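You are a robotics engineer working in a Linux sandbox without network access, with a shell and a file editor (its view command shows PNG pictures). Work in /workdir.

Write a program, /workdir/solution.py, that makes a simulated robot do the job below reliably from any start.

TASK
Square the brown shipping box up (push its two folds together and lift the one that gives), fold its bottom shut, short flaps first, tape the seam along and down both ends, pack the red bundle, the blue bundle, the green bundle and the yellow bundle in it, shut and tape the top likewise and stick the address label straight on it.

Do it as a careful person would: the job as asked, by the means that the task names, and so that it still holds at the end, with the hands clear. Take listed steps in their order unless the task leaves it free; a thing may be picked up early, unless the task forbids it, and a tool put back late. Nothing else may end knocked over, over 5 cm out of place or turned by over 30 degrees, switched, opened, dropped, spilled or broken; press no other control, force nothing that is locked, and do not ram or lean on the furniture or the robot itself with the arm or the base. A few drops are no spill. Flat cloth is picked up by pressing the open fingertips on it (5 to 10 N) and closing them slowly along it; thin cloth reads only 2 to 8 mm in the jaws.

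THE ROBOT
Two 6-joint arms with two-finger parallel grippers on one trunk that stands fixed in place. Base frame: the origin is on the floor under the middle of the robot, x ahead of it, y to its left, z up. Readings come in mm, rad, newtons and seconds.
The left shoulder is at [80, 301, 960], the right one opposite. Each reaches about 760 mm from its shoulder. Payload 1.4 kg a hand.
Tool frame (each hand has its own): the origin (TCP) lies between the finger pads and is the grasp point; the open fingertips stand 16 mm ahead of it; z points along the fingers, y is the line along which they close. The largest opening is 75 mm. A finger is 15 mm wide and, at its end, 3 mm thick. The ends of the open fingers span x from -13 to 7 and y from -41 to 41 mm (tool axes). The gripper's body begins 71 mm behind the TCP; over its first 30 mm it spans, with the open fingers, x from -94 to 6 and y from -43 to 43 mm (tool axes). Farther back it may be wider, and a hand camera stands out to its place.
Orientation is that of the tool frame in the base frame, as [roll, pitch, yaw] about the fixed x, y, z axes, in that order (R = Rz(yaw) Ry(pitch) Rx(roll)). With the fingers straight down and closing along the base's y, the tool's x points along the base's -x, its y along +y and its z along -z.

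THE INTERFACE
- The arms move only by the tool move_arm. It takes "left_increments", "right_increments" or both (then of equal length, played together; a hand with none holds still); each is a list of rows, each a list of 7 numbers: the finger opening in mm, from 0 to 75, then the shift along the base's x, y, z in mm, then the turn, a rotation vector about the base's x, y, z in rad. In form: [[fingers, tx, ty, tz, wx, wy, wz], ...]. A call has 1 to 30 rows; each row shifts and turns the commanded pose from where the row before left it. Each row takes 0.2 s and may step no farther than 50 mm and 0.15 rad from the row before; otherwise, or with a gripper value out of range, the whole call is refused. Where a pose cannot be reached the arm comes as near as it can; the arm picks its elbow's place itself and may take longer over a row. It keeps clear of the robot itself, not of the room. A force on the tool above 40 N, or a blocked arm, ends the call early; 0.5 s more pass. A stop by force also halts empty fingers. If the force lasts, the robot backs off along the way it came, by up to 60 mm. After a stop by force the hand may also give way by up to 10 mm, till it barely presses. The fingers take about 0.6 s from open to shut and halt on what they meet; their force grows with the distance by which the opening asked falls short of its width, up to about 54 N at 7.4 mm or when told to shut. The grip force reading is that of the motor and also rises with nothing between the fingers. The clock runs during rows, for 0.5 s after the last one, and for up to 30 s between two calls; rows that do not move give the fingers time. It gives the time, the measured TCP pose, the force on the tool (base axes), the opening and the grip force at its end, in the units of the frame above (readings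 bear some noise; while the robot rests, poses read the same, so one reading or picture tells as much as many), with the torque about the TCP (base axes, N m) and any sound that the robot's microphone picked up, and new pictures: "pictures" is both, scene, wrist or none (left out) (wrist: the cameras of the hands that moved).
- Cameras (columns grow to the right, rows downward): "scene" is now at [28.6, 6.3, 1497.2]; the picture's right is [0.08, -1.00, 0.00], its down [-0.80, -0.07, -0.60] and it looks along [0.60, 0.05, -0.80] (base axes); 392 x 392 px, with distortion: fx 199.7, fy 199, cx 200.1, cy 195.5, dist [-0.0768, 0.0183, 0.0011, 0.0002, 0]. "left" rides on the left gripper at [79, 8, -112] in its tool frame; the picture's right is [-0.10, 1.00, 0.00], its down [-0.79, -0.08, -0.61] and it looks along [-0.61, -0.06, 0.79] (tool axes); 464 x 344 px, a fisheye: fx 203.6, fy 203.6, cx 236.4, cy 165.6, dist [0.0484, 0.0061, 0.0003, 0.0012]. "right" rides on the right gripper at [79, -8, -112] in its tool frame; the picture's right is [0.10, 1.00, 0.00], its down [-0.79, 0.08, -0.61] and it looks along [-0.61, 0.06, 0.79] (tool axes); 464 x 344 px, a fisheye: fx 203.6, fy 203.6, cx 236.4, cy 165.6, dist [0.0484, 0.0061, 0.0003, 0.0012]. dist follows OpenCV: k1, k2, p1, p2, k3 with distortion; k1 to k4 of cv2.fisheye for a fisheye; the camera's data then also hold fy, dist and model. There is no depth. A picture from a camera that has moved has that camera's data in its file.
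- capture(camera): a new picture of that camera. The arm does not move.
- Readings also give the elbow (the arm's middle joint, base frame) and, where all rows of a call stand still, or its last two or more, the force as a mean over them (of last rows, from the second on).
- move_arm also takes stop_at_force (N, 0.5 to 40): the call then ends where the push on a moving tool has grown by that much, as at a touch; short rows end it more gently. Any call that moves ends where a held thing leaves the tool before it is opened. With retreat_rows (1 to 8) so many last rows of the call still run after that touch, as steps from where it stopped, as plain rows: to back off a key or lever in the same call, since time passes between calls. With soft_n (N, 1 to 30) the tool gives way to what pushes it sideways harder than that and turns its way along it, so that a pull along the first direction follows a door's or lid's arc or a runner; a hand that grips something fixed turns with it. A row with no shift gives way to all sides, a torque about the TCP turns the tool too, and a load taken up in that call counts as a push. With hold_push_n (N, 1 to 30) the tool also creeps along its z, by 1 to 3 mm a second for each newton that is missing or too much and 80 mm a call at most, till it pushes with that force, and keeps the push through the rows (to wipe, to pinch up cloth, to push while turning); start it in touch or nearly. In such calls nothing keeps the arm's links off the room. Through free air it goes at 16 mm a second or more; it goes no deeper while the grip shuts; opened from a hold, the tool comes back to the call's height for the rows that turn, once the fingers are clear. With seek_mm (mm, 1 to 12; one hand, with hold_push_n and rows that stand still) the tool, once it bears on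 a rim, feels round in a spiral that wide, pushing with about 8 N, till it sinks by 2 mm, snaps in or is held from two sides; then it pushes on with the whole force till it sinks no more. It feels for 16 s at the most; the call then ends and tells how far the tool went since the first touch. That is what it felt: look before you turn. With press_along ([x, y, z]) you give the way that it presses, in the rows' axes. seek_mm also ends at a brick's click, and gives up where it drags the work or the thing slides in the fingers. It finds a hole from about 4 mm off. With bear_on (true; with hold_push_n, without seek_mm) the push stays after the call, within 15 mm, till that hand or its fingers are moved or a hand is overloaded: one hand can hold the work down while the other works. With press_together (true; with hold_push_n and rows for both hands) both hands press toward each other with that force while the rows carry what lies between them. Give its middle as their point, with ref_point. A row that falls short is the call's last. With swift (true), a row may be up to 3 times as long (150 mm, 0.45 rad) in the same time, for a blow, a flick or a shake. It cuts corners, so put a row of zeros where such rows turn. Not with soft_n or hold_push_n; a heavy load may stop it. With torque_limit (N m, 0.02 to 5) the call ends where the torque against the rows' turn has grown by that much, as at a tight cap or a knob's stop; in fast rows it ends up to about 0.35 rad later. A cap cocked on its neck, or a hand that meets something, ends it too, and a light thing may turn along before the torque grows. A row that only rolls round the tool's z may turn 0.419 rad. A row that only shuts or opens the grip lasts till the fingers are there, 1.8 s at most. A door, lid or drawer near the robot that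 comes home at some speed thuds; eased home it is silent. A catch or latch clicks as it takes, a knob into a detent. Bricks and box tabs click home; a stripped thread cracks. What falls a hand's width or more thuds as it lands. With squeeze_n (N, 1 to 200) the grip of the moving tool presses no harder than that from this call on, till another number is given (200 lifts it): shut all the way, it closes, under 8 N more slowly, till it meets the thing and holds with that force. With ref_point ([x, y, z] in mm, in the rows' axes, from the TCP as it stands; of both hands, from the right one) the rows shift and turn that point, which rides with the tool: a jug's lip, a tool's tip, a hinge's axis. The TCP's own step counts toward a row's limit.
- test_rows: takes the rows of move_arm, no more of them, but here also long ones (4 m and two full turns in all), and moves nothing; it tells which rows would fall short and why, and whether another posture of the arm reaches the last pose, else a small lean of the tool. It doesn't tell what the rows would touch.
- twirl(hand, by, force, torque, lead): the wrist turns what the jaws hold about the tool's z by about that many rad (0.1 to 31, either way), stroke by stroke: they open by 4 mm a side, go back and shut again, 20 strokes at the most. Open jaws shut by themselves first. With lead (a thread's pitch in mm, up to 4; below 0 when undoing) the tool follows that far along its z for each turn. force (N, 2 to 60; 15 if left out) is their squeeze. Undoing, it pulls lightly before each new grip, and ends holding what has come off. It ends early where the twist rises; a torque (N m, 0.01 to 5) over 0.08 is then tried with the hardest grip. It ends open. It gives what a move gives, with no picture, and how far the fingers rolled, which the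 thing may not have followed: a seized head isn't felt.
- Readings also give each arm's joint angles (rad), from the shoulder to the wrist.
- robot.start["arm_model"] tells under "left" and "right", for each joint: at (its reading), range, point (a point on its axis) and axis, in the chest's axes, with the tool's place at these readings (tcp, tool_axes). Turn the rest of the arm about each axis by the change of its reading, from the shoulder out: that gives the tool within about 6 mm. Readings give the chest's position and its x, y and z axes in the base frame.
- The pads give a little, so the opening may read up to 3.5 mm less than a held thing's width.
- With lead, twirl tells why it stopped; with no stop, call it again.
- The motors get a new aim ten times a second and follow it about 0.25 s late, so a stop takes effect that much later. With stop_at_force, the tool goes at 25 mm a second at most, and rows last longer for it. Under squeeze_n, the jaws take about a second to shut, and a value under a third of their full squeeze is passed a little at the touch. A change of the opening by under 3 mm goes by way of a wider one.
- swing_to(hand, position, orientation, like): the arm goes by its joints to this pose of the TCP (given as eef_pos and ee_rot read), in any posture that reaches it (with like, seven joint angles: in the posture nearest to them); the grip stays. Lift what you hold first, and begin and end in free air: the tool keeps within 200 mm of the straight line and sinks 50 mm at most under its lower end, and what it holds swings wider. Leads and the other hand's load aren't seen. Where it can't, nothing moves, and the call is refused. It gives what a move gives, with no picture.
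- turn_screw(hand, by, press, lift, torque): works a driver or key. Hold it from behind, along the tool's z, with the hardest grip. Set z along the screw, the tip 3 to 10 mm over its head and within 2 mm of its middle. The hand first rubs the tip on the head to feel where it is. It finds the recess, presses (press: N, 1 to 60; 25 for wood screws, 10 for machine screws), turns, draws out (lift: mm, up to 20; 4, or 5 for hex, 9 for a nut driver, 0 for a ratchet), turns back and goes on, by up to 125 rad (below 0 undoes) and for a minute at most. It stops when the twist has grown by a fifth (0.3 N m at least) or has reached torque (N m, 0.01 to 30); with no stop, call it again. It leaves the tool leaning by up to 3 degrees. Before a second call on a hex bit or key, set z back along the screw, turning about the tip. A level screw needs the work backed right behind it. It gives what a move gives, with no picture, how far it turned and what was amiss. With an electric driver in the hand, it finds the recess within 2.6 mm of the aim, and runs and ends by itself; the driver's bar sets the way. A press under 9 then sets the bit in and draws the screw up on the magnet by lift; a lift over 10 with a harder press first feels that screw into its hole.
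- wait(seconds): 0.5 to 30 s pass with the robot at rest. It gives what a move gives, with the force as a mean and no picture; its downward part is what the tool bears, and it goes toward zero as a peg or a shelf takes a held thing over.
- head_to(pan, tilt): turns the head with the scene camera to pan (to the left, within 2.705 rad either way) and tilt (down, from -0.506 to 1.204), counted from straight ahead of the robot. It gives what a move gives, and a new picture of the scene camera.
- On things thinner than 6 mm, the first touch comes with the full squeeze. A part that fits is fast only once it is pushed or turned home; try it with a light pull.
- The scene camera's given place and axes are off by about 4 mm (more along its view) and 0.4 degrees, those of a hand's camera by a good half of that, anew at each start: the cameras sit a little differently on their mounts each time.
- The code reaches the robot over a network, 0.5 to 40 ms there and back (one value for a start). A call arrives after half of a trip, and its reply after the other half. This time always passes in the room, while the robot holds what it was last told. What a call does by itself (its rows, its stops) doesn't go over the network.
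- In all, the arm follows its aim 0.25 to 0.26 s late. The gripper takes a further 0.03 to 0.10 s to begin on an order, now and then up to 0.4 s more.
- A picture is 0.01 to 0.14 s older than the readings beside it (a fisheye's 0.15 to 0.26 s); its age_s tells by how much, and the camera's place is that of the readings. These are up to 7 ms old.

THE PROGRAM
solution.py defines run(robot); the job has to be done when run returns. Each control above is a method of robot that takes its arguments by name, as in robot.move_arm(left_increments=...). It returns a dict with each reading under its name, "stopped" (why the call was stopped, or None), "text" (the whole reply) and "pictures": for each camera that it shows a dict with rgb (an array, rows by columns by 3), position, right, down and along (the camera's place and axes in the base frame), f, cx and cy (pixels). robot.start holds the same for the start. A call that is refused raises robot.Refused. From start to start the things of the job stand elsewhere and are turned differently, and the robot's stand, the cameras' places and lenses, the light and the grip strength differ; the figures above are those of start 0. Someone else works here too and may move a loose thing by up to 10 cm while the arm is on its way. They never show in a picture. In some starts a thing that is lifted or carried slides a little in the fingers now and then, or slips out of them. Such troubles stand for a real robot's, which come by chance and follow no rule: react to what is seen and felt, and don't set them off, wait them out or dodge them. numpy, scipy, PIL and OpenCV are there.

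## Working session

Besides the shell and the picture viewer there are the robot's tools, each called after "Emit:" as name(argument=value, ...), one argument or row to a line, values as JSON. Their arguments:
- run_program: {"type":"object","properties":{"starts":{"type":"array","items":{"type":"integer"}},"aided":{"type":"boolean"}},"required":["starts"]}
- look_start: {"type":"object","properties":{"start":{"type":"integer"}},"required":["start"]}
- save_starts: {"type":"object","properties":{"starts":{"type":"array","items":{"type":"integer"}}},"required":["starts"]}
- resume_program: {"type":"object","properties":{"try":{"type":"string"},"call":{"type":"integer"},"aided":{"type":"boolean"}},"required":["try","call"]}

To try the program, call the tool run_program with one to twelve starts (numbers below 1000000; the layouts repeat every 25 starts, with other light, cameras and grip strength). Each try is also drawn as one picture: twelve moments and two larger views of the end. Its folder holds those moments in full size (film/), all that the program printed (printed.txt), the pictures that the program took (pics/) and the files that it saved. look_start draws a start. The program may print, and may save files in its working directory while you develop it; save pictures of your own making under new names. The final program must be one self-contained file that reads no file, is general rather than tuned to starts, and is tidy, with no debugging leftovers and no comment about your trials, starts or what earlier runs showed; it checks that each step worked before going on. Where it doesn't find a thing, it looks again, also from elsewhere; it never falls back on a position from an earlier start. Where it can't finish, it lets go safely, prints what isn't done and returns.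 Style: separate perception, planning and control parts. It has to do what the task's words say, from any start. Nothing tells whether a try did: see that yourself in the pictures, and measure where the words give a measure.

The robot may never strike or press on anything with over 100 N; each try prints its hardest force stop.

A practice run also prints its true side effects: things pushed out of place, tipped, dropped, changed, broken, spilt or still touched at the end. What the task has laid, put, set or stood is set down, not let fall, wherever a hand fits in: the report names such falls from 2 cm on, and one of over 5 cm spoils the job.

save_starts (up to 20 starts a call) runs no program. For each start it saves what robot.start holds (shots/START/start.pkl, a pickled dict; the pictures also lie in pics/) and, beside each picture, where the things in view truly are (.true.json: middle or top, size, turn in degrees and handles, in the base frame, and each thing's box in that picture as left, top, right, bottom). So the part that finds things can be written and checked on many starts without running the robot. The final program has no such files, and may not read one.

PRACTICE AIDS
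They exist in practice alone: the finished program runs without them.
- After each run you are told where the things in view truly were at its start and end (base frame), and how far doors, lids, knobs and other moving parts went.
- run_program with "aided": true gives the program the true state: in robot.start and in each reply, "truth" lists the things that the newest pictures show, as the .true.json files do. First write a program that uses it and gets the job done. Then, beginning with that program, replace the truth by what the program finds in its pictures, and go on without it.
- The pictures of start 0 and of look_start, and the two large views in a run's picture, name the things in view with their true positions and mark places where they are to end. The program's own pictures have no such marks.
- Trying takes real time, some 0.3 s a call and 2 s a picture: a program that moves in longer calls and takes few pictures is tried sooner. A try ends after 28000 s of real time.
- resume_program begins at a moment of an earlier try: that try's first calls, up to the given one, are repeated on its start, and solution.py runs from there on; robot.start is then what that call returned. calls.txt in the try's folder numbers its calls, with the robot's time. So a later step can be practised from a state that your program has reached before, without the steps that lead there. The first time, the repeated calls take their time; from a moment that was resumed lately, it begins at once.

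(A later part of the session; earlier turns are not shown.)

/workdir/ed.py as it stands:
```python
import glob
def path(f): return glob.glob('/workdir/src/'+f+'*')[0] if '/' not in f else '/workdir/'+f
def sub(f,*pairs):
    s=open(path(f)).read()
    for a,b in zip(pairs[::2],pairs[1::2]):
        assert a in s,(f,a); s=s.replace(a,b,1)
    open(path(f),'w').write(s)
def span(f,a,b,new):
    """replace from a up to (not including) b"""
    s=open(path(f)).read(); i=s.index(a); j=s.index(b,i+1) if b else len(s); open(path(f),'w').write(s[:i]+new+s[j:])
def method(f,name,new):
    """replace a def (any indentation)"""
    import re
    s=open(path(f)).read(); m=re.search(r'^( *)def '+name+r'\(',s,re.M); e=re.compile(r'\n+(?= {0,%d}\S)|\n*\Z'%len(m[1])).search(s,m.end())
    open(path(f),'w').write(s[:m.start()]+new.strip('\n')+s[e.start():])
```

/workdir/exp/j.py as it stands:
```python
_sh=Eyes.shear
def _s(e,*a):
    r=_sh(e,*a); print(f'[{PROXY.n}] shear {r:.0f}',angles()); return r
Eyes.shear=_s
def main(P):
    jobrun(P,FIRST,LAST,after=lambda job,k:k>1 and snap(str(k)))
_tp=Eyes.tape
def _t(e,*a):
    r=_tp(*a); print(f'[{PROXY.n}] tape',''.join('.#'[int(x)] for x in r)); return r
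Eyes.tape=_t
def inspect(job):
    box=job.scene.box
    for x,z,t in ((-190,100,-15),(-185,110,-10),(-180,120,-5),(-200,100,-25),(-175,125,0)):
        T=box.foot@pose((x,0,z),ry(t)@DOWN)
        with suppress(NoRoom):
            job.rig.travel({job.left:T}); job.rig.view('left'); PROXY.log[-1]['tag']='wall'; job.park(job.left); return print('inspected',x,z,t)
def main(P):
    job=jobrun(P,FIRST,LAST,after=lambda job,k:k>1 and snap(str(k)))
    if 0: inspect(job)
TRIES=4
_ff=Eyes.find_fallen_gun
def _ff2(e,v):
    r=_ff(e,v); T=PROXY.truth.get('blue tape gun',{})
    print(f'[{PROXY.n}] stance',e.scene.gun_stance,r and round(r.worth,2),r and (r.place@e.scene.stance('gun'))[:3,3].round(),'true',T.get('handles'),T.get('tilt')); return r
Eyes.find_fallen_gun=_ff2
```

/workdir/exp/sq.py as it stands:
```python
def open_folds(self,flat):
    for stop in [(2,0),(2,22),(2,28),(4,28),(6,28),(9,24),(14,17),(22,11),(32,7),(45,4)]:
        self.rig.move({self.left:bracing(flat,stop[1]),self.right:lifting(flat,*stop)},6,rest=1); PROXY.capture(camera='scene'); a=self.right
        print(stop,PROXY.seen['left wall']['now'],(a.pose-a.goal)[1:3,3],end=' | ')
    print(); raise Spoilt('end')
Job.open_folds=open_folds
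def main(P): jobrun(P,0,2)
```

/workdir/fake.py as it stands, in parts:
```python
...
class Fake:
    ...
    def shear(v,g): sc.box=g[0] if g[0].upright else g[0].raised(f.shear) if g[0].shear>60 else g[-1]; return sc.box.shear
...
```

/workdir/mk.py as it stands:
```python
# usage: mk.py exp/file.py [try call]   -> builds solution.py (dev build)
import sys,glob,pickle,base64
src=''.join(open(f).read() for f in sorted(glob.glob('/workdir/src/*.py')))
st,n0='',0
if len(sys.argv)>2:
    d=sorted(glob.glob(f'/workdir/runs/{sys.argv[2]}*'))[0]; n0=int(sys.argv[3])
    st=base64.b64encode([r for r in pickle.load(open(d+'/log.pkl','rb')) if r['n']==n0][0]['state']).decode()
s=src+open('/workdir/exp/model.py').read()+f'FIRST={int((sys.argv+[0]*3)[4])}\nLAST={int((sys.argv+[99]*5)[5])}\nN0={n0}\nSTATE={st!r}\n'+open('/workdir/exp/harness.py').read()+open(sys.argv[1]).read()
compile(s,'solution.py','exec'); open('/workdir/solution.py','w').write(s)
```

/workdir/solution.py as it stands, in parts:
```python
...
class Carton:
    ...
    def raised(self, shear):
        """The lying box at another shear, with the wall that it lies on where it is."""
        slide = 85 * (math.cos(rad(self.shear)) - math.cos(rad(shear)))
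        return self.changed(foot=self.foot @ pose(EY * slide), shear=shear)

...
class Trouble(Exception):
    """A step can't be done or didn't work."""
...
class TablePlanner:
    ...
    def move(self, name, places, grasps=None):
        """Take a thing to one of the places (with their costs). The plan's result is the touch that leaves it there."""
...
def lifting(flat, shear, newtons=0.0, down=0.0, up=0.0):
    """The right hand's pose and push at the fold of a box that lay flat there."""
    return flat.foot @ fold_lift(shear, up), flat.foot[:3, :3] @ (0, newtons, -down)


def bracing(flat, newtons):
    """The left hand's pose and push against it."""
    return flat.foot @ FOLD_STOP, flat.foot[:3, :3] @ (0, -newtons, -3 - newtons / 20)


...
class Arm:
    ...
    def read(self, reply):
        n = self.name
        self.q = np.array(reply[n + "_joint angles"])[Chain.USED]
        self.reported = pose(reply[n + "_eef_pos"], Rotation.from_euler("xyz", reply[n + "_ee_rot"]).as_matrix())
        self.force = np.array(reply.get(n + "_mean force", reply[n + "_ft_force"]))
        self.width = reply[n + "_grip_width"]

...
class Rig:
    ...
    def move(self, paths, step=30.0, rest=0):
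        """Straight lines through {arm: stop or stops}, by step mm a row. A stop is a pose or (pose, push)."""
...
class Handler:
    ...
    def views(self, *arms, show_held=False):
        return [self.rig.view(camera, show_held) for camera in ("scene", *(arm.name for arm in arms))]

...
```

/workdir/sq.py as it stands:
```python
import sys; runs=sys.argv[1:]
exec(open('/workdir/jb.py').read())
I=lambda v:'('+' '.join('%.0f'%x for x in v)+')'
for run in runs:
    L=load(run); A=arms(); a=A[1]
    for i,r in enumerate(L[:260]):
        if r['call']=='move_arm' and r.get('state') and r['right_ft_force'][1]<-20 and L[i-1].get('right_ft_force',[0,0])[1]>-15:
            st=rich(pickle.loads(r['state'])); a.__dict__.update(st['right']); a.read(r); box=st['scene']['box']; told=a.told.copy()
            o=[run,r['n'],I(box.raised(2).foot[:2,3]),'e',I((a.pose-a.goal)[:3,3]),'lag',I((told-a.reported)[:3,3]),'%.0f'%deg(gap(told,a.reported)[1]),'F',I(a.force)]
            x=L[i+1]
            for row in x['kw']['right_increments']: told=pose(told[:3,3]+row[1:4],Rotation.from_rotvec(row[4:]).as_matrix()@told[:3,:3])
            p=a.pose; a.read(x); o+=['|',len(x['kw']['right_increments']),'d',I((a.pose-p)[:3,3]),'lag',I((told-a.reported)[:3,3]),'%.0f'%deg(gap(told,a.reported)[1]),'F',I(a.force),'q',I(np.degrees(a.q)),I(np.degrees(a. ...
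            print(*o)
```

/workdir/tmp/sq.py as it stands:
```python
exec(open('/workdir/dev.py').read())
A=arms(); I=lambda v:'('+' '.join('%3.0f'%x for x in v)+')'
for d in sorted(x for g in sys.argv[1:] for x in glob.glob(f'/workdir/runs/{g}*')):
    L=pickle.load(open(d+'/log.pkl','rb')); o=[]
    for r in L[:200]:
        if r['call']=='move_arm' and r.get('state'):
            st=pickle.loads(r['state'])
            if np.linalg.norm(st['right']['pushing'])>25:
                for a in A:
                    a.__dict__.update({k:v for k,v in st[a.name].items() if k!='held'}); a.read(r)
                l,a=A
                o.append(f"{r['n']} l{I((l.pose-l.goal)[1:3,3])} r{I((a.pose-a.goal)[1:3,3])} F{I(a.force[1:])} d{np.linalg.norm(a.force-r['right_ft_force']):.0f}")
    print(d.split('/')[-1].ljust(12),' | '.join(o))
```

```bash
cd /workdir; ls runs | tail -40; python3 sq.py $(ls runs | grep -E '^08[01]_start' | sed 's/\..*//' | sort -u) 2>&1 | cut -c1-260
```

```text
078_start49
078_start71
078_start72
078_start96
079_start110
079_start112
079_start131
079_start28
079_start38
079_start40
079_start45
079_start47
079_start51
079_start58
079_start71
079_start79
080_start140
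080_start141
080_start142
080_start143
080_start144
080_start145
080_start146
080_start147
080_start148
080_start149
080_start150
080_start152
081_start153
081_start154
081_start155
081_start156
081_start157
081_start158
081_start159
081_start160
081_start161
081_start163
081_start170
081_start174
080_start140 129 (427 -17) e (11 17 5) lag (7 119 53) 29 F (-4 -29 3) | 7 d (-2 -1 18) lag (7 120 67) 29 F (-2 -28 -1) q (13 36 104 32 76 15) (7 -2 -3 -9 -26 7) 
080_start141 96 (445 -10) e (5 13 4) lag (-10 132 48) 30 F (-3 -29 2) | 7 d (-1 -0 18) lag (-8 133 66) 30 F (-1 -28 -1) q (12 44 90 42 76 12) (8 -2 -2 -7 -28 8) 
080_start142 99 (441 29) e (2 13 5) lag (-8 133 55) 30 F (-3 -30 2) | 7 d (-2 -1 16) lag (-7 134 74) 31 F (-0 -29 -1) q (17 46 87 43 75 15) (8 -3 -3 -10 -27 7) 
080_start143 120 (440 -18) e (1 17 2) lag (-8 124 47) 29 F (-3 -30 2) | 7 d (1 -0 22) lag (-7 126 61) 30 F (-1 -29 0) q (12 41 96 38 76 11) (7 -2 -2 -8 -27 6) 
080_start144 80 (449 -25) e (-5 15 2) lag (-19 125 40) 28 F (1 -29 4) | 7 d (-0 -0 18) lag (-12 128 61) 28 F (0 -30 0) q (10 48 84 48 73 8) (8 -1 -2 -4 -27 7) 
080_start145 115 (453 -15) e (5 16 4) lag (-9 130 47) 29 F (-3 -28 2) | 7 d (-1 -0 17) lag (-8 131 65) 30 F (-1 -28 -1) q (13 44 91 40 77 12) (8 -2 -2 -8 -27 7) 
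080_start146 85 (465 -13) e (1 18 3) lag (-10 132 47) 29 F (-3 -29 2) | 7 d (-1 -0 21) lag (-7 133 64) 29 F (-1 -29 -0) q (11 49 81 48 74 11) (8 -2 -3 -7 -27 7) 
080_start147 134 (451 -21) e (1 16 3) lag (-16 125 45) 29 F (-4 -30 2) | 7 d (1 -0 21) lag (-15 128 61) 29 F (0 -29 0) q (12 43 91 41 76 13) (8 -2 -2 -7 -27 7) 
080_start148 100 (447 -11) e (0 14 3) lag (-13 127 45) 29 F (-4 -29 2) | 7 d (1 0 21) lag (-11 129 61) 29 F (0 -29 0) q (12 46 86 46 75 9) (8 -2 -2 -7 -27 7) 
080_start149 102 (438 -16) e (4 15 4) lag (-6 125 48) 29 F (-3 -28 2) | 7 d (-0 -0 19) lag (-6 126 65) 29 F (-0 -28 -0) q (12 44 92 42 74 11) (8 -2 -2 -8 -27 7) 
080_start150 111 (453 -23) e (-1 18 3) lag (-12 123 45) 28 F (-4 -29 3) | 7 d (1 -0 17) lag (-10 126 65) 29 F (-0 -29 -0) q (11 45 90 42 73 9) (8 -2 -2 -6 -27 7) 
080_start152 132 (438 -12) e (-3 13 3) lag (-2 123 47) 29 F (-4 -30 4) | 7 d (2 0 17) lag (-1 124 65) 29 F (-1 -30 -1) q (11 44 92 44 74 13) (7 -2 -2 -8 -27 7) 
081_start153 81 (448 6) e (-1 15 5) lag (0 128 56) 30 F (-6 -30 2) | 7 d (-6 -1 15) lag (4 129 75) 30 F (-1 -29 -1) q (14 45 91 44 71 14) (8 -3 -3 -11 -27 7) 
081_start154 99 (461 -11) e (0 20 4) lag (-11 131 45) 29 F (-4 -29 2) | 7 d (0 0 20) lag (-11 132 62) 29 F (-0 -28 -0) q (13 48 83 46 75 8) (8 -1 -3 -6 -27 7) 
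081_start155 123 (438 -17) e (3 14 1) lag (-5 128 49) 30 F (-4 -31 2) | 7 d (-0 -2 20) lag (-5 131 63) 30 F (-1 -30 0) q (13 41 96 37 78 12) (8 -2 -3 -7 -28 7) 
081_start156 146 (451 -21) e (-0 17 1) lag (-8 123 47) 29 F (-2 -28 2) | 7 d (-2 -0 17) lag (-3 125 65) 29 F (-2 -28 -0) q (11 41 96 37 75 13) (7 -2 -3 -7 -27 7) 
081_start157 113 (436 -17) e (-1 12 2) lag (-16 126 49) 30 F (-2 -29 2) | 7 d (1 2 18) lag (-13 127 67) 30 F (-0 -28 -1) q (11 41 96 37 73 6) (8 -2 -2 -6 -28 7) 
081_start158 142 (452 -26) e (-4 15 3) lag (-19 125 39) 28 F (-1 -29 3) | 7 d (-1 -0 19) lag (-11 128 59) 29 F (-0 -30 -0) q (10 46 87 47 75 9) (8 -2 -2 -6 -28 7) 
081_start159 98 (452 -16) e (-2 18 2) lag (-8 127 46) 29 F (-5 -28 3) | 7 d (2 0 21) lag (-8 128 62) 29 F (-1 -27 0) q (13 45 87 44 75 10) (8 -2 -2 -8 -27 7) 
081_start160 100 (445 -10) e (3 18 4) lag (-7 128 53) 30 F (-5 -29 2) | 7 d (2 -0 21) lag (-10 128 66) 31 F (-1 -28 0) q (14 41 94 36 76 12) (7 -2 -2 -9 -27 6) 
081_start161 102 (446 -31) e (-0 18 2) lag (-17 123 40) 29 F (-0 -28 3) | 7 d (2 0 20) lag (-13 126 58) 29 F (0 -28 -0) q (12 43 93 39 77 10) (7 -2 -2 -5 -27 7) 
081_start163 76 (445 30) e (4 19 6) lag (-7 127 63) 31 F (-4 -28 2) | 7 d (-7 -10 13) lag (-4 137 85) 32 F (-1 -27 -1) q (19 41 95 34 77 23) (8 -3 -4 -12 -26 7) stopped in
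081_start163 94 (442 31) e (7 19 6) lag (-2 126 65) 31 F (-3 -27 2) | 7 d (-4 -10 13) lag (-2 135 86) 32 F (-2 -27 -2) q (19 40 97 32 77 24) (8 -3 -4 -12 -26 7) stopped in
081_start163 113 (441 29) e (8 16 5) lag (-2 127 67) 31 F (-5 -29 1) | 7 d (-2 -9 17) lag (-4 136 83) 33 F (-1 -27 -1) q (18 40 96 33 77 24) (8 -3 -3 -13 -26 8) stopped in
081_start163 132 (441 27) e (8 18 5) lag (-2 126 64) 31 F (-5 -28 2) | 7 d (-5 -9 13) lag (-0 134 86) 32 F (-1 -27 -1) q (18 40 97 32 77 24) (8 -3 -3 -13 -26 8) stopped in
081_start170 112 (453 -15) e (5 17 5) lag (-10 128 46) 29 F (-3 -28 2) | 7 d (1 0 19) lag (-10 129 63) 30 F (-0 -28 -0) q (13 44 90 41 77 12) (7 -2 -2 -7 -27 7) 
081_start174 100 (437 -13) e (-2 16 2) lag (-12 125 44) 29 F (-3 -28 4) | 7 d (2 -0 16) lag (-10 127 65) 29 F (1 -29 -1) q (12 45 90 43 75 9) (8 -2 -2 -6 -28 7) 
```

```bash
cd /workdir && pkill -f fake.py; python3 - <<'E'
exec(open('ed.py').read())
method('g1','open_folds','''
    def open_folds(self, flat):
        """The creases give only to a hard push. It has to ease as they do, or the box would snap open."""
        pressing, easing = [(2, 0), (2, 28)], [(15, 17), (22, 11), (32, 7), (45, 4)]        # shear, push
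        for giving in (7, 11):
            straining = [(min(shear, giving), 28) for shear in np.arange(3.3, giving + 8, 1.3)]
            for stage, step in ((pressing, 5), (straining + easing, 7)):
                self.rig.move({self.left: [bracing(flat, n) for _, n in stage],
                               self.right: [lifting(flat, *stop) for stop in stage]}, step, rest=3)
            if self.eyes.shear(self.views(), [flat.raised(angle) for angle in (10, 40)]) > 27:
                return
            self.rig.move({self.right: [lifting(flat, angle, 4) for angle in (30, 15, 2)]}, 12)
        self.scene.box = flat
        raise Trouble("the box doesn't open")
''')
E
python3 mk.py exp/j.py && sed -i 's/^LAST=99/LAST=3/' solution.py && grep -n "^LAST" solution.py; grep -n "LAST" exp/*.py; cat tmp/f1.txt tmp/f2.txt | grep -v " ok "
```

```text
2750:LAST=3
exp/j.py:6:    jobrun(P,FIRST,LAST,after=lambda job,k:k>1 and snap(str(k)))
exp/j.py:18:    job=jobrun(P,FIRST,LAST,after=lambda job,k:k>1 and snap(str(k)))
exp/jd.py:6:    jobrun(P,FIRST,LAST,after=lambda job,k:k>1 and snap(str(k)))
exp/jd.py:18:    job=jobrun(P,FIRST,LAST,after=lambda job,k:k>1 and snap(str(k)))
exp/jg.py:6:    jobrun(P,FIRST,LAST,after=lambda job,k:k>1 and snap(str(k)))
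exp/jg.py:18:    job=jobrun(P,FIRST,LAST,after=lambda job,k:k>1 and snap(str(k)))
184/0 FAIL 3 standing the box bottom up: there is no room or reach to turn the box @approach91<tip147<quarter_turn142<stand_up115 box[440.  65.] 0 p:red p:blu d:box  t=95 cpu=44
```

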